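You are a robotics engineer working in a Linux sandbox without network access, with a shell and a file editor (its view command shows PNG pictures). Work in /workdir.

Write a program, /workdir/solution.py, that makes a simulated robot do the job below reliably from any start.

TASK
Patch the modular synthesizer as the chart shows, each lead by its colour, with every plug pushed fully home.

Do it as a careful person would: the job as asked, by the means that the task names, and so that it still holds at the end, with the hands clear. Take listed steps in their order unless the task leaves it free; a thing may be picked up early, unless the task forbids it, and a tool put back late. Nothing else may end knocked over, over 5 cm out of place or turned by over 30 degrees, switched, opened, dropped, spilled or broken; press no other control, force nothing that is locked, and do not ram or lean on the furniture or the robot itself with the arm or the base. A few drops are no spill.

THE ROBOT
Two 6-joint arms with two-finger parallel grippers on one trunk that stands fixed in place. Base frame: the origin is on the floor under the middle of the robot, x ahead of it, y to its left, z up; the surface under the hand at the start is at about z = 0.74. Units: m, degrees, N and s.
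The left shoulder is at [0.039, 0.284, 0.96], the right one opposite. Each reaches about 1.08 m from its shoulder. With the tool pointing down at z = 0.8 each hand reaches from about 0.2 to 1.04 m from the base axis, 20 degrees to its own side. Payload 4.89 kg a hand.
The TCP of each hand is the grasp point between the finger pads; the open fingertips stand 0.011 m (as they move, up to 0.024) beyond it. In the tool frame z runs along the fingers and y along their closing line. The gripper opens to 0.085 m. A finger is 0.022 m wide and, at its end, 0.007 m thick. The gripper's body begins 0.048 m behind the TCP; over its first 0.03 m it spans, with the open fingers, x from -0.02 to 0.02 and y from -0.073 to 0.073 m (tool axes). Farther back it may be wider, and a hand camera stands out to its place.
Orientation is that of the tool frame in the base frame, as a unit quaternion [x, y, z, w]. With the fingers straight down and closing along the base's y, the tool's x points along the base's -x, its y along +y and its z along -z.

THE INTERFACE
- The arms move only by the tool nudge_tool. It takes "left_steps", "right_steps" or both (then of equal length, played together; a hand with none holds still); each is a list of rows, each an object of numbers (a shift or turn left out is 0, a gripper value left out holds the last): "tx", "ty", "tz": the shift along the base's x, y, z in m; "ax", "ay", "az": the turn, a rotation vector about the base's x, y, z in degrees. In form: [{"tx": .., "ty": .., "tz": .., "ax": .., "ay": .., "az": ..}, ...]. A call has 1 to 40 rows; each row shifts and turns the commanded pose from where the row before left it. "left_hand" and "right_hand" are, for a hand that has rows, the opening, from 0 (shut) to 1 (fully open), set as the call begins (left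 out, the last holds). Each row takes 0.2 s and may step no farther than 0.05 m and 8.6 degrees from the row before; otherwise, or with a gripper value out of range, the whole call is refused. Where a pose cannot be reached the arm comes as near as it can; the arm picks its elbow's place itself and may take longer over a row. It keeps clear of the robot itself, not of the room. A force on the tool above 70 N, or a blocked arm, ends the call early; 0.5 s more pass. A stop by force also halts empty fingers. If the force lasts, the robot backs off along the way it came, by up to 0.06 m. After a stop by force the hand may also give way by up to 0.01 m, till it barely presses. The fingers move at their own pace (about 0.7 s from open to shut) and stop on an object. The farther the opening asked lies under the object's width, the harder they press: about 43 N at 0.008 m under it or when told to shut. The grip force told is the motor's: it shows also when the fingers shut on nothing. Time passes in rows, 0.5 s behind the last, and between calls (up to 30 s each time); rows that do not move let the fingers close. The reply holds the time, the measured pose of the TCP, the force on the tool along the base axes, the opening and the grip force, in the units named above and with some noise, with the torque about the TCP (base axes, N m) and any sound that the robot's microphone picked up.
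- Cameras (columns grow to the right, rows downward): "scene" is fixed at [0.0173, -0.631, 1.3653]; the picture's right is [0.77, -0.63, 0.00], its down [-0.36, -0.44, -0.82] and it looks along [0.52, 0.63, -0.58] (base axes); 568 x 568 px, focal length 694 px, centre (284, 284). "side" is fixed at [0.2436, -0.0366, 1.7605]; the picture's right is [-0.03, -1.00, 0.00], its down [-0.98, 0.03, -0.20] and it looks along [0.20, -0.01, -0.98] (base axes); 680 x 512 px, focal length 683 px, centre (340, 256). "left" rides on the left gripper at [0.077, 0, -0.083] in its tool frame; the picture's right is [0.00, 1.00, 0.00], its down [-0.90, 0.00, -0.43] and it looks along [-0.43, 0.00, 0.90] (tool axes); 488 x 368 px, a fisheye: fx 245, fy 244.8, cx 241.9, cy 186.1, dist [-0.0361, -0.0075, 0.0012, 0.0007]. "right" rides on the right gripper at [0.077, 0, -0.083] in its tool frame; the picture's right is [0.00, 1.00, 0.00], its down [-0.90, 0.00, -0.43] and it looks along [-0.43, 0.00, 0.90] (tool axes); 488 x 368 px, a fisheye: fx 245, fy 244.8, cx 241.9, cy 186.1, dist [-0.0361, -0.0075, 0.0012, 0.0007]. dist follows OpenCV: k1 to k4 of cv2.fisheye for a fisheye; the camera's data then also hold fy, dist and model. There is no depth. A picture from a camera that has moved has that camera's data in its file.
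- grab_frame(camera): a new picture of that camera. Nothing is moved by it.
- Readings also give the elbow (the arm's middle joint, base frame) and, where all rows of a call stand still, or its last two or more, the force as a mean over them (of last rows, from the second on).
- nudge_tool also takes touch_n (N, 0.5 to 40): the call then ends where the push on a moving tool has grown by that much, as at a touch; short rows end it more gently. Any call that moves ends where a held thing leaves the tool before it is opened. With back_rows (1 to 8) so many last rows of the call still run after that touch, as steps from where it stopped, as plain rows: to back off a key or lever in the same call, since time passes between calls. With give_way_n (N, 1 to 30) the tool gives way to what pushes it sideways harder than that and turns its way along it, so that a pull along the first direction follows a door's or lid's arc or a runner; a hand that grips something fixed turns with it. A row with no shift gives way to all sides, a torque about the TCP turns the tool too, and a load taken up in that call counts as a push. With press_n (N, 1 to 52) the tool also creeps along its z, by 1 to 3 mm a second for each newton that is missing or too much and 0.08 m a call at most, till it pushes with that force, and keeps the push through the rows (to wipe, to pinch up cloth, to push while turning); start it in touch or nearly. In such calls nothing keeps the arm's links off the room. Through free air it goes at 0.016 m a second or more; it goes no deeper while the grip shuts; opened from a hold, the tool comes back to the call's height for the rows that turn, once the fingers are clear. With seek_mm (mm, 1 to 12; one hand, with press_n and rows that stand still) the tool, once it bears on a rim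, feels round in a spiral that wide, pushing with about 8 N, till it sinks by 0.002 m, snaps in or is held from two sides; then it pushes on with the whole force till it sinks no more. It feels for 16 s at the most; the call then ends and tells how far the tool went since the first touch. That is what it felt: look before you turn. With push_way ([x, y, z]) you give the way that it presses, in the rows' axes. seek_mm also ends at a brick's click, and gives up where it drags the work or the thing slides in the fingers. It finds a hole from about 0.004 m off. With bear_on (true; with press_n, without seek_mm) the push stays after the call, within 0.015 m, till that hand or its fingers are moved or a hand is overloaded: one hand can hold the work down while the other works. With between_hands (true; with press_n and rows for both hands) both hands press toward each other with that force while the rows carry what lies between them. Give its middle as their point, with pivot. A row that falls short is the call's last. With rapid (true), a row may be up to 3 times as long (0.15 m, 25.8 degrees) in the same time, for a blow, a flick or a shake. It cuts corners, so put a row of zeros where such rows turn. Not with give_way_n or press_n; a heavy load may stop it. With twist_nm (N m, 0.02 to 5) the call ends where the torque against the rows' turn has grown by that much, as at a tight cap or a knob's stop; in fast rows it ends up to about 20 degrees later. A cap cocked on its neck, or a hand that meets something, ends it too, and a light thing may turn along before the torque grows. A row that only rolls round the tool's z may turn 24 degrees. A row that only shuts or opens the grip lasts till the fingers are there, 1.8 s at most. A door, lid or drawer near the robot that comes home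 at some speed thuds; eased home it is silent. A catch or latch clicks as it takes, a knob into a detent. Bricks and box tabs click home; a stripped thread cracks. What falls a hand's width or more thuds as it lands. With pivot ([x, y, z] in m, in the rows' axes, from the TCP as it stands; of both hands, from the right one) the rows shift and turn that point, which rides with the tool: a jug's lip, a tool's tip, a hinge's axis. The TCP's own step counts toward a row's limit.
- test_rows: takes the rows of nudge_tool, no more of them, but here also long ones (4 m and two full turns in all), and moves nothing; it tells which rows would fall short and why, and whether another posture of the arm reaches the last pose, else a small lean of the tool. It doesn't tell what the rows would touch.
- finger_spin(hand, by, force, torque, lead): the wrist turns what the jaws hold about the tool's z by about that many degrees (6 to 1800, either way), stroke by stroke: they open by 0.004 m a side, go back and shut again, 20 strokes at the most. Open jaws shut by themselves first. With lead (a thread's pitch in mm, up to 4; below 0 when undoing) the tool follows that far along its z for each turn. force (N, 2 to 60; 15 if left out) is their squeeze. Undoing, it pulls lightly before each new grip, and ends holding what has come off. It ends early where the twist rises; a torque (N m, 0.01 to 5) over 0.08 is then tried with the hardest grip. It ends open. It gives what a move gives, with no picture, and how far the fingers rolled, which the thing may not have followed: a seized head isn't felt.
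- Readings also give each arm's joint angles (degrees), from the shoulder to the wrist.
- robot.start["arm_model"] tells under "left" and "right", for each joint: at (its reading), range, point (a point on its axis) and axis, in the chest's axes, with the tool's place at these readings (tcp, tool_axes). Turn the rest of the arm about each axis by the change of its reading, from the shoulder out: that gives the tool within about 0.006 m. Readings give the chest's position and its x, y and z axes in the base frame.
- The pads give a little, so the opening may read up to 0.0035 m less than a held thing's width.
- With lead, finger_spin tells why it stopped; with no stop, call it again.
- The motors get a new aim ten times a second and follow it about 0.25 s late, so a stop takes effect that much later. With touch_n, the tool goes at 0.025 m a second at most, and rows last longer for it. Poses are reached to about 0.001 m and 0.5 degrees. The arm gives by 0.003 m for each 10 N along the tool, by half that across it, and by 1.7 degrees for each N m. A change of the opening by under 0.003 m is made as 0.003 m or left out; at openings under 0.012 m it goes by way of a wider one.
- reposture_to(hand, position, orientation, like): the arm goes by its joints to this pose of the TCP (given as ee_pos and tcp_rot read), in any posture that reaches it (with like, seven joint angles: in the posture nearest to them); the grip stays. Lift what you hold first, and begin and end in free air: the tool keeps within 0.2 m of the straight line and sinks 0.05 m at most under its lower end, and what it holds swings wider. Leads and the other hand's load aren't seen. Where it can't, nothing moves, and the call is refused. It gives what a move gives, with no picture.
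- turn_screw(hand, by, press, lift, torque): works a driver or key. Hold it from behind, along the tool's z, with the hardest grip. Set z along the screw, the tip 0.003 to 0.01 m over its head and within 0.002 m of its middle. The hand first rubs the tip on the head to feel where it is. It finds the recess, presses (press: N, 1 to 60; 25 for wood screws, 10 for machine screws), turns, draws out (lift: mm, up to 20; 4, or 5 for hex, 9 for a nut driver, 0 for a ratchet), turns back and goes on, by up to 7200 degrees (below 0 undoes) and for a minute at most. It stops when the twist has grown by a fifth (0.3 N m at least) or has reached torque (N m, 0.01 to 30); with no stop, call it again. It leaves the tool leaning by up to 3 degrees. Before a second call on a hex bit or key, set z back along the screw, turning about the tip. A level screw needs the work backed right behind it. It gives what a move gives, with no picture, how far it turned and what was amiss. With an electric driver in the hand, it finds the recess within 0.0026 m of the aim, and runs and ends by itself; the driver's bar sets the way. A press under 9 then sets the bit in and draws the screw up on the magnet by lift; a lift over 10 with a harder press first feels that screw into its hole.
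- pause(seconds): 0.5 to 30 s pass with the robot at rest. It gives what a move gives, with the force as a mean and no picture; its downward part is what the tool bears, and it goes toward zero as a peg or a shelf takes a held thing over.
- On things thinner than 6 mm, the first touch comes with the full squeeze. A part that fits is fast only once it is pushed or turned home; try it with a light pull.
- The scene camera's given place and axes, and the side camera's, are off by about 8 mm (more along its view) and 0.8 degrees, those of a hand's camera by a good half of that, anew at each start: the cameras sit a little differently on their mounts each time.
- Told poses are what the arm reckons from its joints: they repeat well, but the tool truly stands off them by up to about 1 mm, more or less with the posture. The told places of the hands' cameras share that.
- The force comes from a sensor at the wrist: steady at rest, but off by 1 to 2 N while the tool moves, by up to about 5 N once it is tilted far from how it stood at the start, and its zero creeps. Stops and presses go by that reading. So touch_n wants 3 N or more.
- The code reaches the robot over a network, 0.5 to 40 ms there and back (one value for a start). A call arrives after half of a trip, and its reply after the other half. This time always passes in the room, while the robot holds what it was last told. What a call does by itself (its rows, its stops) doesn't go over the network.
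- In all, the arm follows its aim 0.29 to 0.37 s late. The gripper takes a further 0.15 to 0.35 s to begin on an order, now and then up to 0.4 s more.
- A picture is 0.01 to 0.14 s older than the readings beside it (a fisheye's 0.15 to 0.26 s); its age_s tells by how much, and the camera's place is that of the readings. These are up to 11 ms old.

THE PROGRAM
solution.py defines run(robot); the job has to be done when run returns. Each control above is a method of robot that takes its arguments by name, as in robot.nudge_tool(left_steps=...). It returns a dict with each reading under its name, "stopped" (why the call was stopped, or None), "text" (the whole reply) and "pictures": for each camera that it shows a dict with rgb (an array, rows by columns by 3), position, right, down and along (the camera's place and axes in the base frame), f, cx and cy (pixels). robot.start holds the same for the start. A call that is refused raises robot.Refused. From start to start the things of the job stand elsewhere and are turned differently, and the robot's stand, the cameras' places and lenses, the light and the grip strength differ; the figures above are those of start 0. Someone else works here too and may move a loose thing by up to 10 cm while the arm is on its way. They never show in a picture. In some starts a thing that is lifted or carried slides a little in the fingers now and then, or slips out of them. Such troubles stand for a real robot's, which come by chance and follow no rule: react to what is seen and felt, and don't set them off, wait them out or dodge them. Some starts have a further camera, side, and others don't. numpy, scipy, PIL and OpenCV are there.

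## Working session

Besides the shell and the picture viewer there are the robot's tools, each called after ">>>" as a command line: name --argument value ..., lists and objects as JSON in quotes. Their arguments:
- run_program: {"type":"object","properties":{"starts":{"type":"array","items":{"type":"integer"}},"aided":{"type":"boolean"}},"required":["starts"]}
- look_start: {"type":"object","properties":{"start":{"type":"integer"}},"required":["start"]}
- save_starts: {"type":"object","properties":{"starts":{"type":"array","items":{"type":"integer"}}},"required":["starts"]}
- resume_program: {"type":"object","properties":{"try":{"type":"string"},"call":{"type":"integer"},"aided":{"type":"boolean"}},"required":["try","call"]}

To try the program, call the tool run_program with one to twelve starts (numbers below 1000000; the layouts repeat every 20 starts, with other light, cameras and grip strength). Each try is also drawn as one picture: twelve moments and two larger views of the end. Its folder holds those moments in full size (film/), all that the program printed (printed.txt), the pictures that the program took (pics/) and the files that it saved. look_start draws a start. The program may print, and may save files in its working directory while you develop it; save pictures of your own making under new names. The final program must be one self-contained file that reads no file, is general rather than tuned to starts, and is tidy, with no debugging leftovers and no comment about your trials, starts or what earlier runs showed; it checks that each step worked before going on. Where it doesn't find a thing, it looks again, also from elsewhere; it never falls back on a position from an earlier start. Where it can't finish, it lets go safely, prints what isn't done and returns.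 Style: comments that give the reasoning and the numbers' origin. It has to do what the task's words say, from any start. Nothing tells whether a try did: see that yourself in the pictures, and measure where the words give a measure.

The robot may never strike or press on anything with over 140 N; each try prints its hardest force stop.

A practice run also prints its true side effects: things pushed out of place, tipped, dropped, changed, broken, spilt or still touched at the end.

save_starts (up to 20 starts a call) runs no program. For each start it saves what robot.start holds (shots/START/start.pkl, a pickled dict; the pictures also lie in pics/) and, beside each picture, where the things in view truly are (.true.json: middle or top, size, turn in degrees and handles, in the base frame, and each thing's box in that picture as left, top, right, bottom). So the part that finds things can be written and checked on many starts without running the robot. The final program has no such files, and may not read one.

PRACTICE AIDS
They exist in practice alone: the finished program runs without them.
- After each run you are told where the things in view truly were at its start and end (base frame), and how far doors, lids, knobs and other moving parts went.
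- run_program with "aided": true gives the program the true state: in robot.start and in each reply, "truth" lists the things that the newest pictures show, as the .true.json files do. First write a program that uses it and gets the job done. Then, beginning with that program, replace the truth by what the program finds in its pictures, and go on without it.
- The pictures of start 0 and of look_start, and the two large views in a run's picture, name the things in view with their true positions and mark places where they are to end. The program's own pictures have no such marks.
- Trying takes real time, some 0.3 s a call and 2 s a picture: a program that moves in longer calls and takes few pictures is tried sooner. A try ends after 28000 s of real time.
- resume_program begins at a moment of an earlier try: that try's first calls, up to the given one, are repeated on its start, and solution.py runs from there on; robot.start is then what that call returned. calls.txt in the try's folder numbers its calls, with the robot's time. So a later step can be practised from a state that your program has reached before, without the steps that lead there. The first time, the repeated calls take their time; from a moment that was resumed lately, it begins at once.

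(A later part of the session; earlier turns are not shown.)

```bash
cd /workdir; cat src/f_hands.py src/g_grasps.py
```

```text
# ---------------------------------------------------------------------- hands

class Trouble(Exception):
    """A step did not work; the caller looks again and starts over from the present state."""


STILL = {"tx": 0.0}


def as_rows(start, points, axes):
    """The rows of nudge_tool that lead from `start` through these poses, and the pose where they end.

    The robot rounds rows to 0.1 mm and 0.01 degrees, so each row makes up for the last one's rounding.
    """
    (p, R), rows = start, []
    for point, turned in zip(points, axes):
        shift, twist = np.round(point - p, 4), np.round(Rotation.from_matrix(turned @ R.T).as_rotvec(degrees=True), 2)
        p, R = p + shift, turn(np.radians(twist)) @ R
        rows.append(dict(zip(("tx", "ty", "tz", "ax", "ay", "az"), map(float, (*shift, *twist)))))
    return rows, (p, R)


class Hands:
    """Both arms: their pictures, what they hold, and moves that are checked before and after."""

    def __init__(self, robot):
        self.robot, self.reading = robot, robot.start
        chest = np.array(robot.start["chest position"])
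        self.arms = {hand: Arm(robot.start["arm_model"][hand], chest) for hand in HANDS}
        self.lenses = {hand: Lens(robot.start["pictures"][hand]) for hand in HANDS}
        self.aimed = {hand: self.pose(hand) for hand in HANDS}      # rows go on from here, not from the reading
        self.held = {}                      # hand: its plug, in the tool frame
        self.room = None                    # unknown until the first pictures
        self.fixtures = np.zeros((0, 4))    # spheres round the plugs that are in

    def pose(self, hand):
        return np.array(self.reading[hand + "_ee_pos"]), Rotation.from_quat(self.reading[hand + "_tcp_rot"]).as_matrix()

    def width(self, hand):
        return float(np.clip(self.reading[hand + "_width"], 0, FULL_OPEN))

    def push(self, hand):
        """The mean upward force on the tool over the still rows that end every move."""
        return self.reading.get(hand + "_mean force", self.reading[hand + "_contact_force"])[2]

    def look(self, hand):
        picture = self.robot.grab_frame(camera=hand)["pictures"][hand]
        p, R = self.pose(OTHER[hand])
        links = self.arms[OTHER[hand]].solve(p[None], R[None])[1][0]
        grippers = {h: self.pose(h) + (self.width(h),) for h in HANDS}
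        return View(hand, picture, self.lenses[hand], grippers, np.nan_to_num(links))

    # ---- checking

    def margins(self, paths, width=None):
        """For each step of the hands' paths {hand: (points, axes)}, the room to spare in metres."""
        bodies, spare = {}, np.inf
        for hand in HANDS:
            points, axes = paths.get(hand) or (self.aimed[hand][0][None], self.aimed[hand][1][None])
            opening = width if width and hand in paths else self.width(hand)
            joints, links = self.arms[hand].solve(points, axes)
            body = np.concatenate([placed(gripper_spheres(opening), points, axes), np.nan_to_num(links)], 1)
            tips = finger_points(opening)
            if hand in self.held:
                tips = np.concatenate([tips, chain(self.held[hand].tip, self.held[hand].face, 0.0, 2)])
            tips = placed(tips, points, axes)
            bodies[hand] = np.concatenate([body, tips[:, ::3]], 1)
            if hand in paths:
                # A joint's last 5 degrees are left alone; each further degree counts as 2 mm.
                spare = np.minimum(spare, (self.arms[hand].slack(joints) - 5) * 0.002)
                spare = np.minimum(spare, self.room_for(body).min(1) - 0.004)
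                spare = np.minimum(spare, self.room_for(tips).min(1))
        # The robot refuses to bring its arms closer than about 2 cm.
        return np.minimum(spare, sphere_gaps(*bodies.values()).min(-1) - 0.02)

    def room_for(self, spheres):
        if self.room is None:       # nothing on the table is taller than the chart
            return spheres[..., 2] - spheres[..., 3] - np.where(spheres[..., 0] > 0.2, 1.01, TABLE_Z)
        return np.minimum(self.room.clearance(spheres), sphere_gaps(spheres, self.fixtures))

    def in_reach(self, ways):
        """Ask the robot, which also knows the shape of its trunk, about the ways {hand: poses}."""
        rows = {hand + "_steps": as_rows(self.aimed[hand], *zip(*way))[0] for hand, way in ways.items()}
        return "fall short" not in self.robot.test_rows(**rows)["text"]

    def route(self, hand, goal, width=None, beyond=()):
        """Poses that lead to the goal, as directly as the room allows, or None.

        The poses `beyond` the goal must be in reach from there as well.
        """
        (p0, R0), (p1, R1) = self.aimed[hand], goal
        ends = self.margins({hand: (np.array([p0, p1]), np.array([R0, R1]))}, width)
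        if ends[1] < 0:
            return None
        ways, asked = [[]], []
        for z in (max(p0[2], p1[2]), max(p0[2], p1[2]) + 0.07, 1.08, 1.16):
            up, over = np.append(p0[:2], z), np.append(p1[:2], z)
            own_side = np.array([0.40, 0.34 * SIDE[hand], z])
            ways += [[(up, R0), (over, R1)], [(up, R0), ((up + over) / 2, aim(0, 0)), (over, R1)],
                     [(up, R0), (own_side, aim(0, 0)), (over, R1)]]
        # Keep 2 cm clear on the way, except close to an end that is itself tighter.
        for wish in (0.02, 0.005):
            for k, way in enumerate(ways):
                points, axes = poses_along((p0, R0), way + [goal], 0.02, 4)
                need = np.minimum.reduce([end - 0.002 + 0.1 * np.linalg.norm(points - p, axis=1) for end, p in zip(ends, (p0, p1))])
                if k not in asked and len(asked) < 4 and (self.margins({hand: (points, axes)}, width) >= np.minimum(need, wish)).all():
                    if self.in_reach({hand: way + [goal, *beyond]}):
                        return way + [goal]
                    asked.append(k)
        return None

    # ---- moving

    def play(self, paths, widths=None, still=2, **options):
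        """Send the paths as rows, with still rows behind them so that pictures and forces are settled."""
        rows = {}
        for hand, (points, axes) in paths.items():
            rows[hand], self.aimed[hand] = as_rows(self.aimed[hand], points, axes)
            rows[hand] += [STILL] * still
        options.update({hand + "_hand": width / FULL_OPEN for hand, width in (widths or {}).items()})
        for first in range(0, max(map(len, rows.values())), 40):
            self.reading = self.robot.nudge_tool(**{h + "_steps": r[first:first + 40] for h, r in rows.items()}, **options)
            if self.reading["stopped"] or "out of reach" in self.reading["text"]:
                self.aimed.update({hand: self.pose(hand) for hand in paths})
                break
        lost = [hand for hand in self.held if self.width(hand) < 0.008]     # a barrel reads 0.012, its cord 0.004
        for hand in lost:
            del self.held[hand]
        if lost:
            raise Trouble(f"the plug slipped out of the {lost[0]} hand")

    def arrived(self, hand, goal):
        p, R = self.pose(hand)
        return np.linalg.norm(p - goal[0]) < 0.005 and Rotation.from_matrix(R @ goal[1].T).magnitude() < 0.05

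    def travel(self, paths, widths=None):
        """Play paths through free air, and make sure that the hands came to their ends."""
        self.play(paths, widths)
        for hand, (points, axes) in paths.items():
            if self.reading["stopped"] or not self.arrived(hand, (points[-1], axes[-1])):
                self.aimed[hand] = self.pose(hand)
                raise Trouble(f"the {hand} hand fell short ({self.reading['stopped'] or 'out of reach'})")

    def follow(self, hand, way, width=None, step=0.04):
        self.travel({hand: poses_along(self.aimed[hand], way, step, 8)}, width and {hand: width})

    def go(self, hand, goals, width=None, beyond=()):
        """Move to the first of the goals that can be reached; False if there is none."""
        for goal in goals:
            way = self.route(hand, goal, width, beyond)
            if way:
                self.follow(hand, way, width)
                return True
        return False

    def must_go(self, hand, goals, width=None):
        if not self.go(hand, goals, width):
            raise Trouble(f"no free way for the {hand} hand")

    def go_together(self, goals):
        """Move both hands straight and in step, so that a lead between them stays slack; False if there is no room."""
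        count = max(len(poses_along(self.aimed[hand], [goals[hand]], 0.03, 6)[0]) for hand in HANDS)
        paths = {hand: poses_between(self.aimed[hand], goals[hand], count) for hand in HANDS}
        spare = self.margins(paths)
        if spare[-1] < 0 or spare.min() < min(spare[0], 0) or not self.in_reach({hand: [goals[hand]] for hand in HANDS}):
            return False
        self.travel(paths)
        return True

    def shift(self, hand, by, step, **options):
        p, R = self.aimed[hand]
        self.play({hand: poses_along((p, R), [(p + by, R)], step, 8)}, **options)

    def wait(self, hand, seconds, width=None):
        p, R = self.aimed[hand]
        self.play({hand: (p[None], R[None])}, None if width is None else {hand: width}, still=round(seconds / 0.2))

    def release(self, hand, width):
        self.held.pop(hand, None)
        self.wait(hand, 1.0, width)


def sphere_gaps(spheres, others):
    """For each sphere, the gap to the nearest of the others."""
    apart = np.linalg.norm(spheres[..., :, None, :3] - others[..., None, :, :3], axis=-1)
    return (apart - others[..., None, :, 3]).min(-1, initial=np.inf) - spheres[..., 3]


def viewpoint(target, yaw, lean, distance):
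    """A tool pose whose camera has the target 13 degrees off the tool's z, well clear of the fingers."""
    R = aim(yaw, lean)
    sight = np.array([-np.sin(np.radians(13)), 0, np.cos(np.radians(13))])
    return target - R @ (distance * sight + [0.077, 0, -0.083]), R


# --------------------------------------------------------------------- grasps
# A grasp is told by its slant, the angle from the fingers to the pin. At 45 degrees a lying
# plug can be taken from above and later stood upright without the hand touching the panel.

BEST_SLANT = 45
APPROACH = 0.045
PAD = np.array([[-0.011, finger_reach(0.012) - 0.038], [0.011, finger_reach(0.012)]])   # (x, z) of its corners


def plug_in_pads(slant, depth):
    """A plug in the tool frame: the pads' far corner `depth` beyond its axis, 3 mm of barrel left free."""
    a = np.radians(slant)
    pin, inward = np.array([np.sin(a), 0, np.cos(a)]), np.array([-np.cos(a), 0, np.sin(a)]) * np.sign(slant)
    corners = np.array([[x, 0, PAD[1, 1]] for x in PAD[:, 0]])
    deepest = corners[(corners @ inward).argmax()]
    # Fingers that lean back from the pin end up over the barrel's middle.
    ahead = max(((corners - deepest) @ pin).max() + 0.004, 0.008)
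    return Plug(deepest - depth * inward + ahead * pin, -pin), inward


def slant_of(plug):
    return np.degrees(np.arctan2(-plug.back[0], -plug.back[2]))


def fit_to_insert(plug):
    """Whether a plug, given in the tool frame, can be pushed home as it is held."""
    axis = (plug.face + np.arange(0.0005, BARREL_LENGTH, 0.001)[:, None] * plug.back)[:, ::2]
    gripped = 0.001 * ((axis > PAD[0]) & (axis < PAD[1])).all(1).sum()
    free = min((np.array([x, 0, PAD[1, 1]]) - plug.face) @ plug.back for x in PAD[:, 0])
    return 30 < slant_of(plug) < 58 and gripped > 0.006 and free > 0.001


def grasps(hands, hand, plug, wish, width):
    """The free grasps of a plug, best first, as (cost, pose, way in, plug as it will be held).

    `wish` is the best way in. A hand may also come in skewed, to keep its knuckles off a
    bottle: the closing pads turn the plug into line.
    """
    roll, skew = (np.radians(g).reshape(-1, 1) for g in np.meshgrid(np.arange(-90, 91, 15), np.arange(-20, 21, 10)))
    ways_in = turn(roll * plug.back) @ unit(wish - (wish @ plug.back) * plug.back)
    backs = turn(skew * ways_in) @ plug.back
    frames = np.stack([backs, ways_in, np.cross(backs, ways_in)], -1)
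    found = []
    for slant, awkward in ((BEST_SLANT, 0.0), (53, 0.2), (70, 1.0), (90, 1.0), (115, 1.3), (135, 1.6),
                           (-45, 1.6), (-90, 1.4), (-135, 1.8)):
        for depth in (0.011, 0.008, 0.005, 0.004):
            own, inward = plug_in_pads(slant, depth)
            axes = frames @ np.array([own.back, inward, np.cross(own.back, inward)])
            points = plug.middle - axes @ own.middle
            cost = awkward - 60 * depth + 0.6 * np.abs(roll[:, 0]) + np.abs(skew[:, 0])
            above_table = placed(finger_points(width), points, axes)[..., 2].min(1) > TABLE_Z
            found += [(cost[k], (points[k], axes[k]), ways_in[k], own) for k in np.flatnonzero(above_table)]
    found = sorted(found, key=lambda grasp: grasp[0])[:300]
    if not found:
        return []
    points, axes, ways_in = map(np.array, zip(*[pose + (way_in,) for _, pose, way_in, _ in found]))
    closed, near, outside = (hands.margins({hand: (points - out * ways_in, axes)}, width) for out in (0, 0.012, APPROACH))
    # The fingertips all but graze the table, so room to spare is rewarded a little way out.
    roomy = np.minimum(np.minimum(near, outside), 0.012)
    free = [(grasp[0] - 50 * room,) + grasp[1:] for grasp, room, gap in zip(found, roomy, closed) if min(room, gap) > 0]
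    return sorted(free, key=lambda grasp: grasp[0])


def upright(own, yaw, tip):
    """The tool pose, facing `yaw`, that stands a held plug upright with its tip at `tip`."""
    R = aim(yaw, slant_of(own))
    return tip - R @ own.tip, R


def find_held(views, colour, pose, own):
    """A held plug in the tool frame, sought round where it was: it can only slide and turn in the pads' plane.

    The fingers hide most of it, so the best pose is the one that covers the most of its colour
    and the least of plain background. Dark and hidden parts count neither way.
    """
    s, a = np.array([(s, a) for s in np.arange(0.001, 0.042, 0.002) for a in np.arange(-0.005, 0.006, 0.002)
                     if abs(a) < np.interp(s, [0.0239, 0.024, 0.035], [0.006, 0.0045, 0.0029])], np.float32).T[..., None]
    rounding = np.sqrt(1 - (a / BARREL_RADIUS) ** 2) * (2 * s / BARREL_LENGTH - 1) * (s < BARREL_LENGTH)
    evidence = []
    for view in views:
        share, clear = coloured(view, colour), cv2.dilate(view.free_range(), np.ones((3, 3))) > 0.3
        evidence.append((share - (1 - share) * ramp(view.rgb.max(-1), 0.4, 0.6) * clear).astype(np.float32))

    def poses(x):
        faces, backs = own.face * [1, 0, 1] + x[:, :3], turn(x[:, 3:] * [0, 1, 0]) @ own.back
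        return pose[0] + faces @ pose[1].T, backs @ pose[1].T

    def covered(x):
        (faces, backs), total = (v.astype(np.float32) for v in poses(x)), 0.0
        for view, image in zip(views, evidence):
            across, along, bulge = picture_axes(view, faces, backs)
            points = faces[:, None] + s * backs[:, None] + a * across[:, None] + rounding * (bulge * along)[:, None]
            length = np.abs((backs * along).sum(-1)) + 0.3 * bulge[:, 0] / BARREL_RADIUS
            nearness = np.linalg.norm(pose[0] - view.eye) / np.linalg.norm(faces + 0.012 * backs - view.eye, axis=1)
            total = total + length * nearness ** 2 * view.sample(image, points).mean(1)
        return total

    best, score = search(covered, np.zeros(4), (0.018, 0, 0.018, 1.0), (0.002, 0.0008, 0.002, 0.14))
    return Plug(*(v[0] for v in poses(best[None])), score).seen_from(*pose)
```

```bash
cd /workdir; cat src/h_job.py src/z_dev.py
```

```text
# ------------------------------------------------------------------------ job

NARROW = 0.030      # opening that passes between two plugs 40 mm apart
WIDE = 0.045        # opening for a plug that sways in the air
HANG_Z = 1.22       # a lead held this high clears the bottles with its lower plug
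HOME_FORCE = 22.0   # a plug snaps in at about 14 N
ARM_STIFFNESS = 2600.0      # N/m, pushing down with the fingers at 45 degrees
YAWS = (20, 35, 5, 50, 65, -10)     # of a hand at a jack, inward from the panel's fore-and-aft line


class Job:
    def __init__(self, robot):
        self.hands = Hands(robot)
        self.synth = self.chart = None
        self.seated = {}        # jack: colour

    def jack_top(self, jack):
        return to_base(self.synth, on_panel(jack))

    def empty_jacks(self):
        return [jack for jack in JACKS if jack not in self.seated]

    def mind_plugs(self, but=None):
        """Make the plugs that are in count as obstacles."""
        self.hands.fixtures = np.concatenate([np.zeros((0, 4))] + [
            chain(self.jack_top(jack), self.jack_top(jack) + 0.04 * UP, 0.007, 5) for jack in self.seated if jack != but])

    def park(self, hand):
        self.hands.must_go(hand, [(np.array([x, 0.42 * SIDE[hand], 1.10]), aim(0, 0)) for x in (0.40, 0.32)])

    # ---- looking round

    def overview(self, shift=(0.0, 0.0, 0.0)):
        """Six pictures of the table and the chart; those from outside show how low the things at its ends are."""
        views = []
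        for x, y, z, yaw, lean in ((0.42, 0.60, 1.08, 90, -5), (0.48, 0.28, 1.05, 0, -20), (0.45, 0.17, 1.10, 0, 20)):
            for hand in HANDS:
                self.hands.must_go(hand, [(np.array([x, y * SIDE[hand], z + up]) + shift, aim(-SIDE[hand] * yaw, lean))
                                          for up in (0, 0.06, 0.12)], FULL_OPEN)
            views += [self.hands.look(hand) for hand in HANDS]
        return views

    def set_up(self):
        """Find the synthesizer and the chart, calibrate both cameras and return what the chart says."""
        hands = self.hands
        views = self.overview()
        for hand in HANDS:
            balance_colours(hands.lenses[hand], [view for view in views if view.hand == hand])
        for view in views:
            view.refresh()
        self.synth, _ = locate(views[2:], synth_pattern(), (0.55, 0, 0), (0.25, 0.36, 48))
        self.chart, _ = locate(views[2:], chart_pattern(), (0.7, 0, 0), (0.2, 0.36, 40))
        hands.room = Room(views, self.synth, self.chart)
        for hand in HANDS:
            views += self.calibrate(hand)
        for view in views:
            view.refresh()
        self.chart, _ = locate(views[2:6], chart_pattern(), self.chart, (0.015, 0.015, 8))
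        return read_chart(views, self.chart)

    def calibrate(self, hand):
        """Find how the camera sits on its mount, from the jacks' rings seen from six sides."""
        self.park(OTHER[hand])
        middle, views = to_base(self.synth, [-0.025, 0, JACK_HEIGHT]), []
        for yaw, lean in ((0, -25), (60, -10), (0, 15), (-35, 40), (-85, 25), (-85, -15)):
            if self.hands.go(hand, [viewpoint(middle, self.synth[2] + SIDE[hand] * yaw, lean + more, distance)
                                    for more in (0, 15) for distance in (0.23, 0.28)]):
                views.append(self.hands.look(hand))
        for reach in (0.022, 0.006, 0.004):
            self.synth, agree = fit_panel(views, self.synth, JACKS, reach, [self.hands.lenses[hand]])
            for view in views:
                view.refresh()
        if agree < 30:
            raise Trouble(f"the {hand} camera did not make out the jacks")
        return views

    def track_synth(self, views):
        """Refine the synthesizer's place on its empty jacks; True if it turns out to have been moved."""
        place, agree = fit_panel(views, self.synth, self.empty_jacks(), 0.004)
        found, score = locate(views, synth_pattern(), self.synth, (0.12, 0.12, 24))
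        moved = score > likeness(views, synth_pattern(), self.synth[None])[0] + 0.15
        if moved:
            found, there = fit_panel(views, found, self.empty_jacks(), 0.008)
            moved = there >= agree
        self.synth = self.hands.room.synth = found if moved else place
        self.mind_plugs()
        return moved

    # ---- taking a lead

    def take(self, hand, colour, plug, options, width):
        """Close the hand on a plug, after a last look from just outside the grasp."""
        hands = self.hands
        for _, (p, R), way_in, own in options[:12]:
            if hands.go(hand, [(p - APPROACH * way_in, R)], width, beyond=[(p, R)]):
                break
        else:
            raise Trouble(f"no free way to the {colour} plug")
        # A hanging plug creeps by some millimetres as its cord relaxes.
        steps = np.stack(np.meshgrid(np.arange(-8, 9), np.arange(-8, 9)), -1).reshape(-1, 2)
        drifts = 0.001 * steps @ np.linalg.svd(way_in[None])[2][1:]
        scores = plug_score([hands.look(hand)], colour, plug.face + drifts, np.tile(plug.back, (len(drifts), 1)))
        best = (scores - 0.04 * np.linalg.norm(steps, axis=1)).argmax()
        if scores[best] < 0.35:
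            raise Trouble(f"the {colour} plug is no longer where it was")
        if steps[best].any():
            hands.shift(hand, drifts[best], 0.01)
        hands.shift(hand, APPROACH * way_in, 0.005, touch_n=8)
        hands.wait(hand, 1.0, 0.0)
        if not 0.010 < hands.width(hand) < 0.014:
            hands.release(hand, width)
            hands.shift(hand, -APPROACH * way_in, 0.01)
            raise Trouble(f"the {hand} hand missed the {colour} plug")
        hands.held[hand] = own

    def pick(self, colour):
        """Find a loose plug of this colour, take it and lift it a little."""
        hands = self.hands
        views = self.overview()
        self.track_synth(views[2:])
        hands.room = Room(views, self.synth, self.chart)
        rough = [plug for plug in find_plugs(views, colour, (0.15, -0.65, TABLE_Z + 0.002), (0.9, 0.65, TABLE_Z + 0.07))
                 if to_own(self.chart, plug.middle)[0] < 0 or abs(to_own(self.chart, plug.middle)[1]) > CHART_HALF_WIDTH]
        for guess in rough[:3]:
            hand = "left" if guess.middle[1] > 0 else "right"
            self.park(OTHER[hand])
            close = []
            for yaw, lean in ((-70, 5), (70, 5), (0, -35)):
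                if hands.go(hand, [viewpoint(guess.middle, yaw, lean, d) for d in (0.2, 0.24, 0.28, 0.33)], NARROW):
                    close.append(hands.look(hand))
            plugs = [settled(plug) for plug in find_plugs(close, colour, guess.middle - [0.12, 0.12, 0.02], guess.middle + [0.12, 0.12, 0.03])
                     if plug.score > 0.55]
            hands.room = Room(views + close, self.synth, self.chart)
            choices = [(options[0][0] + 5 * crowding(close, plug) - plug.score, plug, options)
                       for plug in plugs for options in [grasps(hands, hand, plug, -UP, NARROW)] if options]
            if choices:
                _, plug, options = min(choices, key=lambda choice: choice[0])
                self.take(hand, colour, plug, options, NARROW)
                hands.shift(hand, 0.05 * UP, 0.015)
                return
        raise Trouble(f"found no {colour} plug to take")

    def hang_pose(self, hand, out=0.03, below=0.0, yaw=50):
        """A pose high in front of the synthesizer, `out` to the hand's own side and facing `yaw` inward."""
        x = np.clip(self.synth[0] - 0.17, 0.35, 0.42)
        return np.array([x, out * SIDE[hand], HANG_Z - below]), aim(-yaw * SIDE[hand], BEST_SLANT)

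    def hang(self, hand):
        """Raise a held plug till the whole lead hangs, then bring it in front of the synthesizer."""
        hands = self.hands
        self.park(OTHER[hand])
        p, R = hands.aimed[hand]
        if p[2] < HANG_Z - 0.1:
            hands.must_go(hand, [(np.append(p[:2], z), axes) for z in (HANG_Z - 0.06, HANG_Z - 0.1) for axes in (R, aim(0, 0))])
        hands.must_go(hand, [self.hang_pose(hand)])

    def hand_over(self, holder):
        """With a plug in each hand, lower the other hand's to where it will hang and let it go there."""
        hands, other = self.hands, OTHER[holder]
        hands.go_together({hand: self.hang_pose(hand, 0.09, 0.12, 35) for hand in HANDS})
        hands.go_together({holder: self.hang_pose(holder), other: self.hang_pose(other, 0.08, 0.16, 35)})
        self.let_go(other, WIDE)

    def take_hanging(self, hand, colour):
        """Take the plug that hangs from the other hand.

        The cord keeps some of its last bend, so the plug may point any way; end-on it is not recognised.
        """
        hands = self.hands
        top = hands.pose(OTHER[hand])[0]
        guess, views = top + 0.05 * heading(50 * SIDE[hand]) - 0.25 * UP, []
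        for yaw, leans in ((90, (38, 48)), (10, (38, 48)), (50, (75, 60)), (110, (75, 60)), (-10, (75, 60))):
            if not hands.go(hand, [viewpoint(guess, -SIDE[hand] * yaw, lean, d) for lean in leans for d in (0.23, 0.28, 0.2)], WIDE):
                continue
            hands.wait(hand, 2.0)
            views.append(hands.look(hand))
            plugs = find_plugs(views, colour, guess - 0.1, guess + 0.1)
            if plugs and plugs[0].score > (0.8 if len(views) < 4 else 0.55):
                return self.take(hand, colour, plugs[0], grasps(hands, hand, plugs[0], heading(-45 * SIDE[hand]), WIDE), WIDE)
        raise Trouble(f"saw no {colour} plug hanging")

    def let_go(self, hand, width=NARROW):
        """Open the hand and draw it back along its fingers, so that no cord stays between them."""
        self.hands.release(hand, width)
        self.hands.shift(hand, -0.07 * self.hands.aimed[hand][1][:, 2], 0.015)

    def grip_at(self, hand, jack):
        """Close the hand on the plug that stands in a jack; False if there is none."""
        hands, own = self.hands, plug_in_pads(BEST_SLANT, 0.011)[0]
        self.mind_plugs(but=jack)
        for yaw in self.synth[2] - SIDE[hand] * np.array(YAWS):
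            p, R = upright(own, yaw, self.jack_top(jack) + (0.002 - PIN_LENGTH) * UP)
            if hands.margins({hand: (p[None], R[None])}, NARROW)[0] > 0 and hands.go(hand, [(p - 0.09 * R[:, 2], R)], NARROW):
                break
        else:
            raise Trouble("no free way to a plug in the panel")
        hands.shift(hand, 0.09 * R[:, 2], 0.005, touch_n=8)
        hands.wait(hand, 1.0, 0.0)
        if hands.width(hand) < 0.010:
            self.let_go(hand)
            return False
        hands.held[hand] = own
        return True

    def unplug(self, hand, jack):
        """Draw a plug out of its jack, which takes about 7 N: less than the synthesizer weighs."""
        gripped = self.grip_at(hand, jack)
        del self.seated[jack]
        if gripped:
            self.hands.shift(hand, 0.03 * UP, 0.002)

    # ---- plugging in

    def bring(self, hand, tips, rise):
        """Stand a held plug upright with its tip at one of `tips`, the other hand beside it and `rise` higher.

        Returns the yaw at which there was room.
        """
        hands, other = self.hands, OTHER[hand]
        for tip in tips:
            for yaw in self.synth[2] - SIDE[hand] * np.array(YAWS):
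                goal = upright(hands.held[hand], yaw, tip)
                for out, turned in ((0.15, 20), (0.15, 35), (0.17, 50)):
                    beside = goal[0] + out * SIDE[other] * heading(self.synth[2] + 90) + rise * UP
                    if hands.go_together({hand: goal, other: (beside, aim(self.synth[2] - SIDE[other] * turned, BEST_SLANT))}):
                        return yaw
        raise Trouble("no room for both hands over the panel")

    def check_grip(self, hand, colour, jack):
        """Look with both cameras at how a plug sits in the hand, and at the panel ahead of it."""
        hands = self.hands
        self.bring(hand, [self.jack_top(jack) + 0.14 * UP - short * heading(self.synth[2]) for short in (0.06, 0.02)], -0.01)
        views = [hands.look(h) for h in (hand, OTHER[hand])]
        self.track_synth(views)
        before, seen = hands.held[hand], find_held(views, colour, hands.pose(hand), hands.held[hand])
        # Pictures and grasp each give the tip to about 1 mm; where they differ by more, the plug has slid.
        agreed = np.linalg.norm(seen.tip - before.tip) < 0.004
        hands.held[hand] = Plug((before.face + seen.face) / 2, unit(before.back + seen.back)) if agreed else seen

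    def press(self, hand, jack, rest):
        """Push down in 2 mm steps till the plug is home or its pin bears on the panel.

        Returns how deep the pin is and whether it was heard to snap in.
        """
        hands, snapped = self.hands, False
        while True:
            force = hands.push(hand) - rest
            depth = self.jack_top(jack)[2] - hands.held[hand].carried(*hands.pose(hand)).tip[2]
            snapped |= "snap" in hands.reading["text"]
            if force > (HOME_FORCE if depth > 0.0025 else 9) or depth > PIN_LENGTH + 0.008:
                hands.shift(hand, max(force, 0) / ARM_STIFFNESS * UP, 0.002)
                return depth, snapped
            hands.shift(hand, -0.002 * UP, 0.001)

    def insert(self, hand, colour, jack):
        hands = self.hands
        own, top = hands.held[hand], self.jack_top(jack)
        self.bring(hand, [top + 0.09 * UP], 0.03)
        yaw = self.bring(hand, [top + 0.02 * UP], 0.10)
        offsets = [np.zeros(3)] + [0.003 * heading(a) for a in range(0, 360, 60)] + [0.0055 * heading(a) for a in range(0, 360, 30)]
        for offset in offsets:
            above = upright(own, yaw, top + offset + 0.004 * UP)
            hands.follow(hand, [above], step=0.008)
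            rest = hands.push(hand)
            hands.shift(hand, -0.007 * UP, 0.002)
            depth, snapped = self.press(hand, jack, rest)
            if snapped:
                self.seated[jack] = colour
                self.let_go(hand)
                self.mind_plugs()
                return
            hands.follow(hand, [above], step=0.004)
            if depth > 0.005:
                break
        raise Trouble(f"the {colour} plug did not go into its jack")

    # ---- one lead

    def advance(self, colour, jacks):
        """Take the next step for one lead, from whatever the hands hold and whatever is plugged in."""
        hands = self.hands
        jack_of = dict(zip(HANDS, jacks))
        waiting = [hand for hand in HANDS if jack_of[hand] not in self.seated]
        ready = [hand for hand in hands.held if fit_to_insert(hands.held[hand])]
        if all(hand in ready for hand in waiting):
            hand = waiting[0]
            self.check_grip(hand, colour, jack_of[hand])
            if fit_to_insert(hands.held[hand]):
                self.insert(hand, colour, jack_of[hand])
        elif len(waiting) == 1:
            # The cord is too short to regrip one end while the other is in.
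            hand = OTHER[waiting[0]]
            if waiting[0] not in hands.held:
                self.park(waiting[0])
            self.unplug(hand, jack_of[hand])
        elif not hands.held:
            self.pick(colour)
        else:
            holder = (ready or list(hands.held))[0]
            if OTHER[holder] in hands.held:
                self.hand_over(holder)
            self.hang(holder)
            self.take_hanging(OTHER[holder], colour)

    def patch(self, colour, jacks):
        for _ in range(12):
            if all(jack in self.seated for jack in jacks):
                return
            try:
                self.advance(colour, jacks)
            except Trouble as trouble:
                print(f"{colour} lead: {trouble}")
                for hand in HANDS:
                    if hand not in self.hands.held and self.hands.width(hand) < 0.02:
                        self.hands.release(hand, WIDE)
        raise Trouble(f"gave up on the {colour} lead")


def settled(plug):
    """A plug that is seen within 2.5 mm of lying flat on the table does lie flat."""
    rest = TABLE_Z + BARREL_RADIUS
    if plug.middle[2] > rest + 0.0025 or abs(plug.back[2]) > 0.2:
        return plug
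    return Plug(np.append(plug.face[:2], rest), unit(plug.back * [1, 1, 0]), plug.score)


def crowding(views, plug):
    """The share of the spots where the fingers come down beside a plug that some cord covers."""
    across = unit(np.cross(UP, plug.back) + 1e-9)
    spots = np.array([plug.face + s * plug.back + a * side * across - 0.003 * UP
                      for s in np.arange(0.010, 0.03, 0.003) for a in np.arange(0.011, 0.03, 0.002) for side in (-1, 1)])
    covered = [np.max([view.sample(coloured(view, colour), spots) for colour in LEAD_COLOURS], axis=0) for view in views]
    return float((np.median(covered, axis=0) > 0.3).mean())


def run(robot):
    job = Job(robot)
    chart = job.set_up()
    for colour, jacks in sorted(chart.items(), key=lambda item: [row for _, row in item[1]].count("front")):
        job.patch(colour, jacks)
    job.overview()


# ---- development wrapper (never part of the final program)
_print=print; _FULL=open('log.txt','w')
def print(*a,**k):
    t=' '.join(map(str,a)); _FULL.write(t+'\n'); _FULL.flush()
    if not t.startswith((' take','   held','  insert','     ')): _print(t[:900] if 'Traceback' in t else t[:160])
import pickle as _pickle, time as _time, traceback as _tb
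_LOG=[]; _CALLS=[None]; _LAST=[None]; _TRUTH=[None]
_look=Hands.look
TESTS_COUNT=1
class _Spy:
    def __init__(s,robot): s._r=robot; s.n=0; s.tests=0
    def __getattr__(s,k):
        v=getattr(s._r,k)
        if not callable(v) or k=='Refused': return v
        def f(*a,**kw):
            r=v(*a,**kw)
            if k=='test_rows':
                s.tests+=1; s.n+=TESTS_COUNT
                if TESTS_COUNT: _CALLS.append((k,kw,r))
                return r
            s.n+=1
            _CALLS.append((k,kw,{x:y for x,y in r.items() if x not in('pictures','truth')}))
            if k=='grab_frame': s.last=r; _TRUTH[0]=r.get('truth')
            elif r.get('stopped'): print('   [call %d stopped: %s]'%(s.n,r['stopped']))
            if k!='grab_frame':
                h=[l for l in r['text'].split('\n') if l.startswith('heard')]
                if h and 'snap' not in h[0]: print('   [call %d %s]'%(s.n,h))
            return r
        return f
def _look2(self,hand):
    v=_look(self,hand); _LAST[0]=v; v.index=len(_LOG); v.truth=_TRUTH[0]
    pic=dict(self.robot.last['pictures'][hand]); pic['rgb']=cv2.imencode('.png',pic['rgb'])[1]
    _LOG.append(dict(hand=hand,picture=pic,grippers=v.grippers,links=v.links,truth=_TRUTH[0],call=self.robot.n,held=dict((h,(q.face,q.back)) for h,q in self.held.items())))
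    return v
Hands.look=_look2
def _err(plug,colour,view):
    if not getattr(view,'truth',None): return ''
    c=plug.face+0.0105*plug.back
    T=[t for t in view.truth if t['name']==colour+' plug']
    if not T: return 'no truth'
    t=min(T,key=lambda t:np.linalg.norm(c-t['centre']))
    return 'err %s tilt %.0f/%s'%(((c-t['centre'])*1000).round(1),angle_between(plug.back,UP),t['tilt'])
def _wrap(cls,name,before=None,after=None):
    f=getattr(cls,name) if cls else globals()[name]
    def g(*a,**k):
        if before: before(*a,**k)
        r=f(*a,**k)
        if after: after(r,*a,**k)
        return r
    if cls: setattr(cls,name,g)
    else: globals()[name]=g
_wrap(Job,'take',before=lambda s,hand,colour,plug,options,*a: print(' take c%d v%d'%(s.hands.robot.n,len(_LOG)),colour,hand,plug.face.round(3),'%.2f'%plug.score,_err(plug,colour,_LAST[0]),len(options) and 'cost %.2f slant %.0f skew %.0f'%(options[0][0],slant_of(options[0][3]),angle_between(options[0][1][1]@options[0][3].back,plug.back))))
_wrap(None,'find_held',after=lambda r,views,colour,pose,own: print('   held v%d'%views[0].index,(r.face*1000).round(1),'slant %.1f score %.2f'%(slant_of(r),r.score),_err(r.carried(*pose),colour,views[-1]),'| before',_err(own.carried(*pose),colour,views[-1])))
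_wrap(Job,'track_synth',after=lambda r,s,views: r and print('   MOVED v%d'%views[0].index,s.synth.round(4)))
_wrap(Job,'press',after=lambda r,s,hand,jack,rest: print('     %.1f mm'%(r[0]*1000),r[1]))
_wrap(Job,'insert',before=lambda s,hand,colour,jack: print('  insert c%d'%s.hands.robot.n,hand,jack))
_JOB=[]; _PATCH=[None]
_wrap(None,'read_chart',after=lambda r,*a:_PATCH.__setitem__(0,r))
def _arr(r,s,hand,goal):
    if not r:
        p,R=s.pose(hand); print('   [c%d short'%s.robot.n,[l[:200] for l in s.reading['text'].split('\n') if 'reach' in l],hand,'goal',goal[0].round(3),'z',goal[1][:,2].round(2),'off',((p-goal[0])*1000).round(),'%.1f deg'%np.degrees(Rotation.from_matrix(R@goal[1].T).magnitude()),'J',np.round(s.reading[hand+'_joint angles']),']')
_wrap(Hands,'arrived',after=_arr)
_wrap(Job,'__init__',after=lambda r,s,*a:_JOB.append(s))
_SNAPS=[]
def _snap(s,*a):
    H=s.hands
    _SNAPS.append((H.robot.n,dict(job={k:__import__('copy').deepcopy(v) for k,v in s.__dict__.items() if k!='hands'},aimed=dict(H.aimed),held={h:(q.face,q.back) for h,q in H.held.items()},heights=H.room.heights.astype(np.float16))))
_wrap(Job,'advance',before=_snap)
_run=run
def run(robot):
    t0=_time.process_time(); spy=_Spy(robot)
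    if '_RESUME' in globals(): _resume(spy)
    try: _run(spy)
    except Exception: print('Traceback',_tb.format_exc()[-400:])
    j=_JOB[-1]
    print('seated',len(j.seated),'pecks',sum(1 for l in open('log.txt') if l.endswith(('mm False\n','mm True\n'))),'takes',sum(1 for l in open('log.txt') if l.startswith(' take')))
    print('calls',spy.n,'tests',spy.tests,'views',len(_LOG),'cpu %.0f'%(_time.process_time()-t0),'t',j.hands.reading['t'])
    _pickle.dump(dict(snaps=_SNAPS,start={k:(v if k!='pictures' else {h:dict(v[h],rgb=v[h]['rgb'].shape) for h in HANDS}) for k,v in spy.start.items()},patch=_PATCH[0],calls=_CALLS,log=_LOG,lenses={h:(L.mount,L.gain) for h,L in j.hands.lenses.items()},synth=j.synth,chart=j.chart),open('views.pkl','wb'))

def _resume(spy):
    import base64,zlib
    d=_pickle.loads(zlib.decompress(base64.b64decode(_RESUME)))
    st=dict(d['start']); st['pictures']={h:dict(p,rgb=np.zeros(p['rgb'],np.uint8)) for h,p in st['pictures'].items()}
    st.update({k:v for k,v in spy._r.start.items() if k!='pictures'}); spy.start=st; spy.n=d['call']; _CALLS.extend([None]*d['call']); _PATCH[0]=d['patch']
    def set_up(s):
        H=s.hands; s.__dict__.update(d['snap']['job']); H.aimed=d['snap']['aimed']; H.held={h:Plug(*x) for h,x in d['snap']['held'].items()}
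        for h in HANDS: H.lenses[h].mount,H.lenses[h].gain=d['lenses'][h]
        r=H.room=Room.__new__(Room); r.synth=s.synth; r.heights=d['snap']['heights'].astype(float)
        r.distance=(ndimage.distance_transform_edt(np.arange(GRID_SHAPE[2])*CELL>r.heights[...,None])-0.5)*CELL
        s.mind_plugs(); return d['patch']
    Job.set_up=set_up
```

```bash
cd /workdir; cat dev.py lg.py tr.py sy.py resume.py lay.py; ls runs; ls runs/022_start3; ls v | head -30; nproc
```

```text
import pickle, glob, time, os, json
SRC=sorted(f for f in glob.glob('/workdir/src/*.py') if not os.path.basename(f).startswith(('dev','z_')))
exec(compile(''.join(open(f).read() for f in SRC),'src','exec'))
np.set_printoptions(precision=4,suppress=True,linewidth=160)
def load_views(path,lenses=None):
    log=pickle.load(open(path,'rb')); lenses=lenses or {}
    vs=[]
    for e in log:
        L=lenses.setdefault(e['hand'],None) or Lens(e['picture']); lenses[e['hand']]=L
        v=View(e['hand'],e['picture'],L,e['grippers'],e['links']); v.truth=e.get('truth'); vs.append(v)
    return vs,lenses
def save(name,ims,cols):
    ims=[np.clip(i,0,255).astype(np.uint8) for i in ims]; ims=[i if i.ndim==3 else np.dstack([i]*3) for i in ims]
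    H=max(i.shape[0] for i in ims); W=max(i.shape[1] for i in ims); rows=(len(ims)+cols-1)//cols
    M=np.zeros((rows*H,cols*W,3),np.uint8)
    for k,i in enumerate(ims): M[k//cols*H:k//cols*H+i.shape[0],k%cols*W:k%cols*W+i.shape[1]]=i
    cv2.imwrite(name,M[:,:,::-1])
def load_run(name):
    """views (calibrated), Job with offline Hands, data"""
    d=pickle.load(open(f'/workdir/runs/{name}/views.pkl','rb')); s=int(name.split('start')[1])%20
    class R: start=pickle.load(open(f'/workdir/shots/{s}/start.pkl','rb'))
    job=Job(R); job.synth,job.chart=d['synth'],d['chart']; lenses={}
    class LV(list):
        def __getitem__(self,k):
            if isinstance(k,slice): return [self[i] for i in range(*k.indices(len(self)))]
            e=list.__getitem__(self,k)
            if isinstance(e,dict):
                pic=dict(e['picture']); pic['rgb']=cv2.imdecode(pic['rgb'],1)
                if e['hand'] not in lenses:
                    L=lenses[e['hand']]=Lens(pic); L.mount,L.gain=d['lenses'][e['hand']]
                v=View(e['hand'],pic,lenses[e['hand']],e['grippers'],e['links']); v.truth=e['truth']; v.call=e['call']; v.index=k%len(self)
                v.held={h:Plug(*x) for h,x in e['held'].items()}
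                self[k]=v; return v
            return e
    job.calls=d.get('calls')
    return LV(d['log']),job
def put(job,view):
    job.hands.aimed={h:g[:2] for h,g in view.grippers.items()}
    for h,g in view.grippers.items():
        job.hands.reading[h+'_width']=g[2]; job.hands.reading[h+'_ee_pos']=g[0]; job.hands.reading[h+'_tcp_rot']=Rotation.from_matrix(g[1]).as_quat()
    job.hands.held=dict(view.held)
def show(views,cols=4,scale=0.75,plugs=(),name='/workdir/v/a.png',crop=None):
    ims=[]
    for v in views:
        im=np.clip(v.rgb*125,0,255).astype(np.uint8); off=np.zeros(2)
        if crop is not None:
            c=np.round(v.pixel(np.array(crop[0]))); im=cv2.getRectSubPix(im,(crop[1],)*2,tuple(map(float,c))); off=c-(crop[1]-1)/2
        im=cv2.resize(im,None,fx=scale,fy=scale,interpolation=cv2.INTER_AREA if scale<1 else cv2.INTER_CUBIC)
        for q in plugs:
            ac,al,b=picture_axes(v,q.face,q.back)
            for P in [q.tip,q.face]+[q.face+s*q.back+k*r*ac for s,r in OUTLINE for k in (-1,1)]:
                cv2.circle(im,tuple(int(round(x)) for x in (v.pixel(P)-off+0.5)*scale-0.5),1,(0,255,255),-1)
        cv2.putText(im,'%d%s'%(v.index,v.hand[0]),(4,16),0,0.5,(255,255,0),1); ims.append(im)
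    save(name,ims,cols)
def why(H,hand,pose,width):
    p,R=pose; j,l=H.arms[hand].solve(p[None],R[None])
    g=placed(gripper_spheres(width),p,R); t=placed(finger_points(width),p,R)
    a,b,c=H.room_for(g),H.room_for(np.nan_to_num(l[0])),H.room_for(t)
    print('joints',j[0].round(),'gripper %.4f #%d'%(a.min(),a.argmin()),g[a.argmin()],'links %.4f #%d'%(b.min(),b.argmin()),'tips %.4f'%c.min(),'all',H.margins({hand:(p[None],R[None])},width))
def err(plug,colour,view):
    c=plug.face+0.0105*plug.back
    T=[t for t in view.truth if t['name']==colour+' plug']
    if not T: return 'no truth'
    t=min(T,key=lambda t:np.linalg.norm(c-t['centre']))
    return 'err %s tilt %.0f/%s'%(((c-t['centre'])*1000).round(1),angle_between(plug.back,UP),t['tilt'])
"""lg.py RUN [from [to]]: compact log"""
import sys,re
L=open(f'/workdir/runs/{sys.argv[1]}/log.txt').read().split('\n'); out=[]
for l in L:
    m=re.match(r' +(-?[\d.]+) mm (True|False)',l)
    if m: out[-1]+=' '+m[1]+('!' if m[2]=='True' else '')
    elif out and l==out[-1]: continue
    elif not l.startswith(('  File','    ~','    try','    job','    raise','         ~')): out.append(re.sub(r' +',' ',l).replace('before err','b'))
a=int(sys.argv[2]) if len(sys.argv)>2 else 0; b=int(sys.argv[3]) if len(sys.argv)>3 else None
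for k,l in list(enumerate(out))[a:b]: print(k,l[:200])
"""tr.py RUN HAND A B: trace calls"""
import sys,pickle,numpy as np
np.set_printoptions(precision=4,suppress=True,linewidth=200)
d=pickle.load(open(f'/workdir/runs/{sys.argv[1]}/views.pkl','rb')); h=sys.argv[2]
cmd=np.array(d['start'][h+'_ee_pos'])
for n,c in enumerate(d['calls']):
    if not c or c[0]!='nudge_tool': continue
    k,kw,r=c; rows=kw.get(h+'_steps',[])
    dv=np.array([[x.get(a,0) for a in('tx','ty','tz')] for x in rows]).sum(0) if rows else np.zeros(3); cmd=cmd+dv
    if int(sys.argv[3])<=n<=int(sys.argv[4]):
        print(n,len(rows),{a:round(b,2) for a,b in kw.items() if 'steps' not in a},'d',(dv*1000).round(1),'pos',np.array(r[h+'_ee_pos']),'off',((r[h+'_ee_pos']-cmd)*1000).round(1),'F',r[h+'_contact_force'],'w',r[h+'_width'],r['stopped'] or '',[l for l in r['text'].split('\n') if l.startswith('heard')] or '')
import sys,pickle,numpy as np
for run in sys.argv[1:]:
    d=pickle.load(open(f'/workdir/runs/{run}/views.pkl','rb')); ev=[]
    for i,e in enumerate(d['log']):
        for t in e['truth'] or []:
            if 'synth' in t['name']: ev.append((e['call'],'T%d'%i,tuple(t['centre'][:2])+(t['yaw']+90,)))
    for n,s in d['snaps']: ev.append((n+0.5,'E',tuple(np.round(s['job']['synth'],4)[:2])+(round(s['job']['synth'][2],1),)))
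    last={}; print(run,end=': ')
    for n,k,v in sorted(ev):
        if last.get(k[0])!=v: print('c%d'%n,k,'%.4f %.4f %.1f'%v,end=' | '); last[k[0]]=v
    print()
"""resume.py RUN [CALL [extra.py]]: list snapshots, or build a dev solution.py that goes on from the snapshot at CALL"""
import sys,pickle,base64,zlib,os
d=pickle.load(open(f'/workdir/runs/{sys.argv[1]}/views.pkl','rb'))
if len(sys.argv)<3:
    print([(n,len(s['job']['seated']),''.join(h[0] for h in s['held'])) for n,s in d['snaps']]); sys.exit()
call=int(sys.argv[2]); snap=[s for n,s in d['snaps'] if n==call][-1]
blob=base64.b64encode(zlib.compress(pickle.dumps(dict(start={k:v for k,v in d['start'].items() if k!='truth'},call=call,snap=snap,patch=d['patch'],lenses=d['lenses'])))).decode()
os.system('cd /workdir && ./build.sh dev')
open('/workdir/solution.py','a').write(f'\n_RESUME="{blob}"\n'+(open(sys.argv[3]).read() if len(sys.argv)>3 else ''))
exec(open('dev.py').read())
def layout(s):
    T={}
    for f in glob.glob(f'shots/{s}/pics/*.true.json'):
        J=json.load(open(f)); J=J if isinstance(J,list) else J.get('things',J)
        for t in J: T[t['name'],tuple(t['centre'])]=t
    return list(T.values())
ims=[]
for s in range(20):
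    T=layout(s); st=pickle.load(open(f'shots/{s}/start.pkl','rb'))
    sy=[t for t in T if 'synth' in t['name']]
    if sy: place=np.array(sy[0]['centre'][:2]+[sy[0]['yaw']+90.])
    else:
        V=[]
        for h in HANDS:
            L=Lens(st['pictures'][h]); v=View(h,st['pictures'][h],L,{k:(np.array(st[k+'_ee_pos']),Rotation.from_quat(st[k+'_tcp_rot']).as_matrix(),0.085) for k in HANDS},np.zeros((0,4))); balance_colours(L,[v]); v.refresh(); V.append(v)
        place,sc=locate(V,synth_pattern(),(0.55,0,0),(0.15,0.2,32))
    im=np.full((150,240,3),200,np.uint8); px=lambda P:np.stack([120-P[...,1]*240,(0.78-P[...,0])*240],-1).round().astype(np.int32)
    cv2.fillPoly(im,[px(to_base(place,np.array([[-1,-1,0],[-1,1,0],[1,1,0],[1,-1,0]])*[0.067,0.15,0]))],(90,90,90))
    out=[]; curves={}
    for c,rgb in dict(red=(220,0,0),orange=(255,130,0),yellow=(230,220,0),green=(0,150,0),blue=(0,0,255)).items():
        P=[np.array(t['centre']) for t in T if t['name']==c+' plug']; Ld=[np.array(t['centre']) for t in T if t['name']==c+' lead']
        if len(P)!=2 or not Ld: out.append(c+'?'); continue
        m=(P[0]+P[1])/2; a=unit(P[0]-P[1]); b=np.cross(UP,a); b*=np.sign(b@(Ld[0]-m))
        t=np.linspace(-0.025,0.16,60)[:,None]; ang=np.linspace(0,np.pi,20)[:,None]
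        U=np.concatenate([P[0]+t*b,m+0.16*b+0.02*(np.cos(ang)*a+np.sin(ang)*b),(P[1]+t*b)[::-1]]); curves[c]=U
        ins=(np.abs(to_own(place,U)[:,:2])<SYNTH_HALF+0.002).all(1)
        if ins.any(): out.append('%s under %dmm'%(c,ins.sum()*3.1))
        cv2.polylines(im,[px(U)],False,rgb,1)
        for p in P: cv2.line(im,tuple(map(int,px(p-0.02*b))),tuple(map(int,px(p+0.015*b))),rgb,3)
    for c in curves:
        for e in curves:
            if c<e and cKDTree(curves[c]).query(curves[e])[0].min()<0.004: out.append(c+'x'+e)
    print(s,place.round(3),'' if sy else 'est',out); cv2.putText(im,str(s),(2,14),0,0.5,(0,0,0)); im[:,-1]=0; im[-1]=0; ims.append(im)
save('v/a.png',ims,5)
002_start0
003_start0
004_start0
005_start0
006_start0
007_start0
008_start0
008_start15
009_start0
009_start1
009_start10
009_start11
009_start15
009_start2
009_start5
009_start6
009_start7
009_start9
010_start0
011_start0
012_start0
013_start0
014_start0
015_start0
016_start0
017_start0
018_start0
019_start0
020_start0
021_start0
022_start1
022_start2
022_start3
022_start4
022_start5
calls.txt
film
film.png
log.txt
pics
printed.txt
solution.py
views.pkl
a.png
b.png
c.png
scene0.png
scene1.png
scene2.png
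scene3.png
scene4.png
side0.png
side1.png
side2.png
side3.png
2
```

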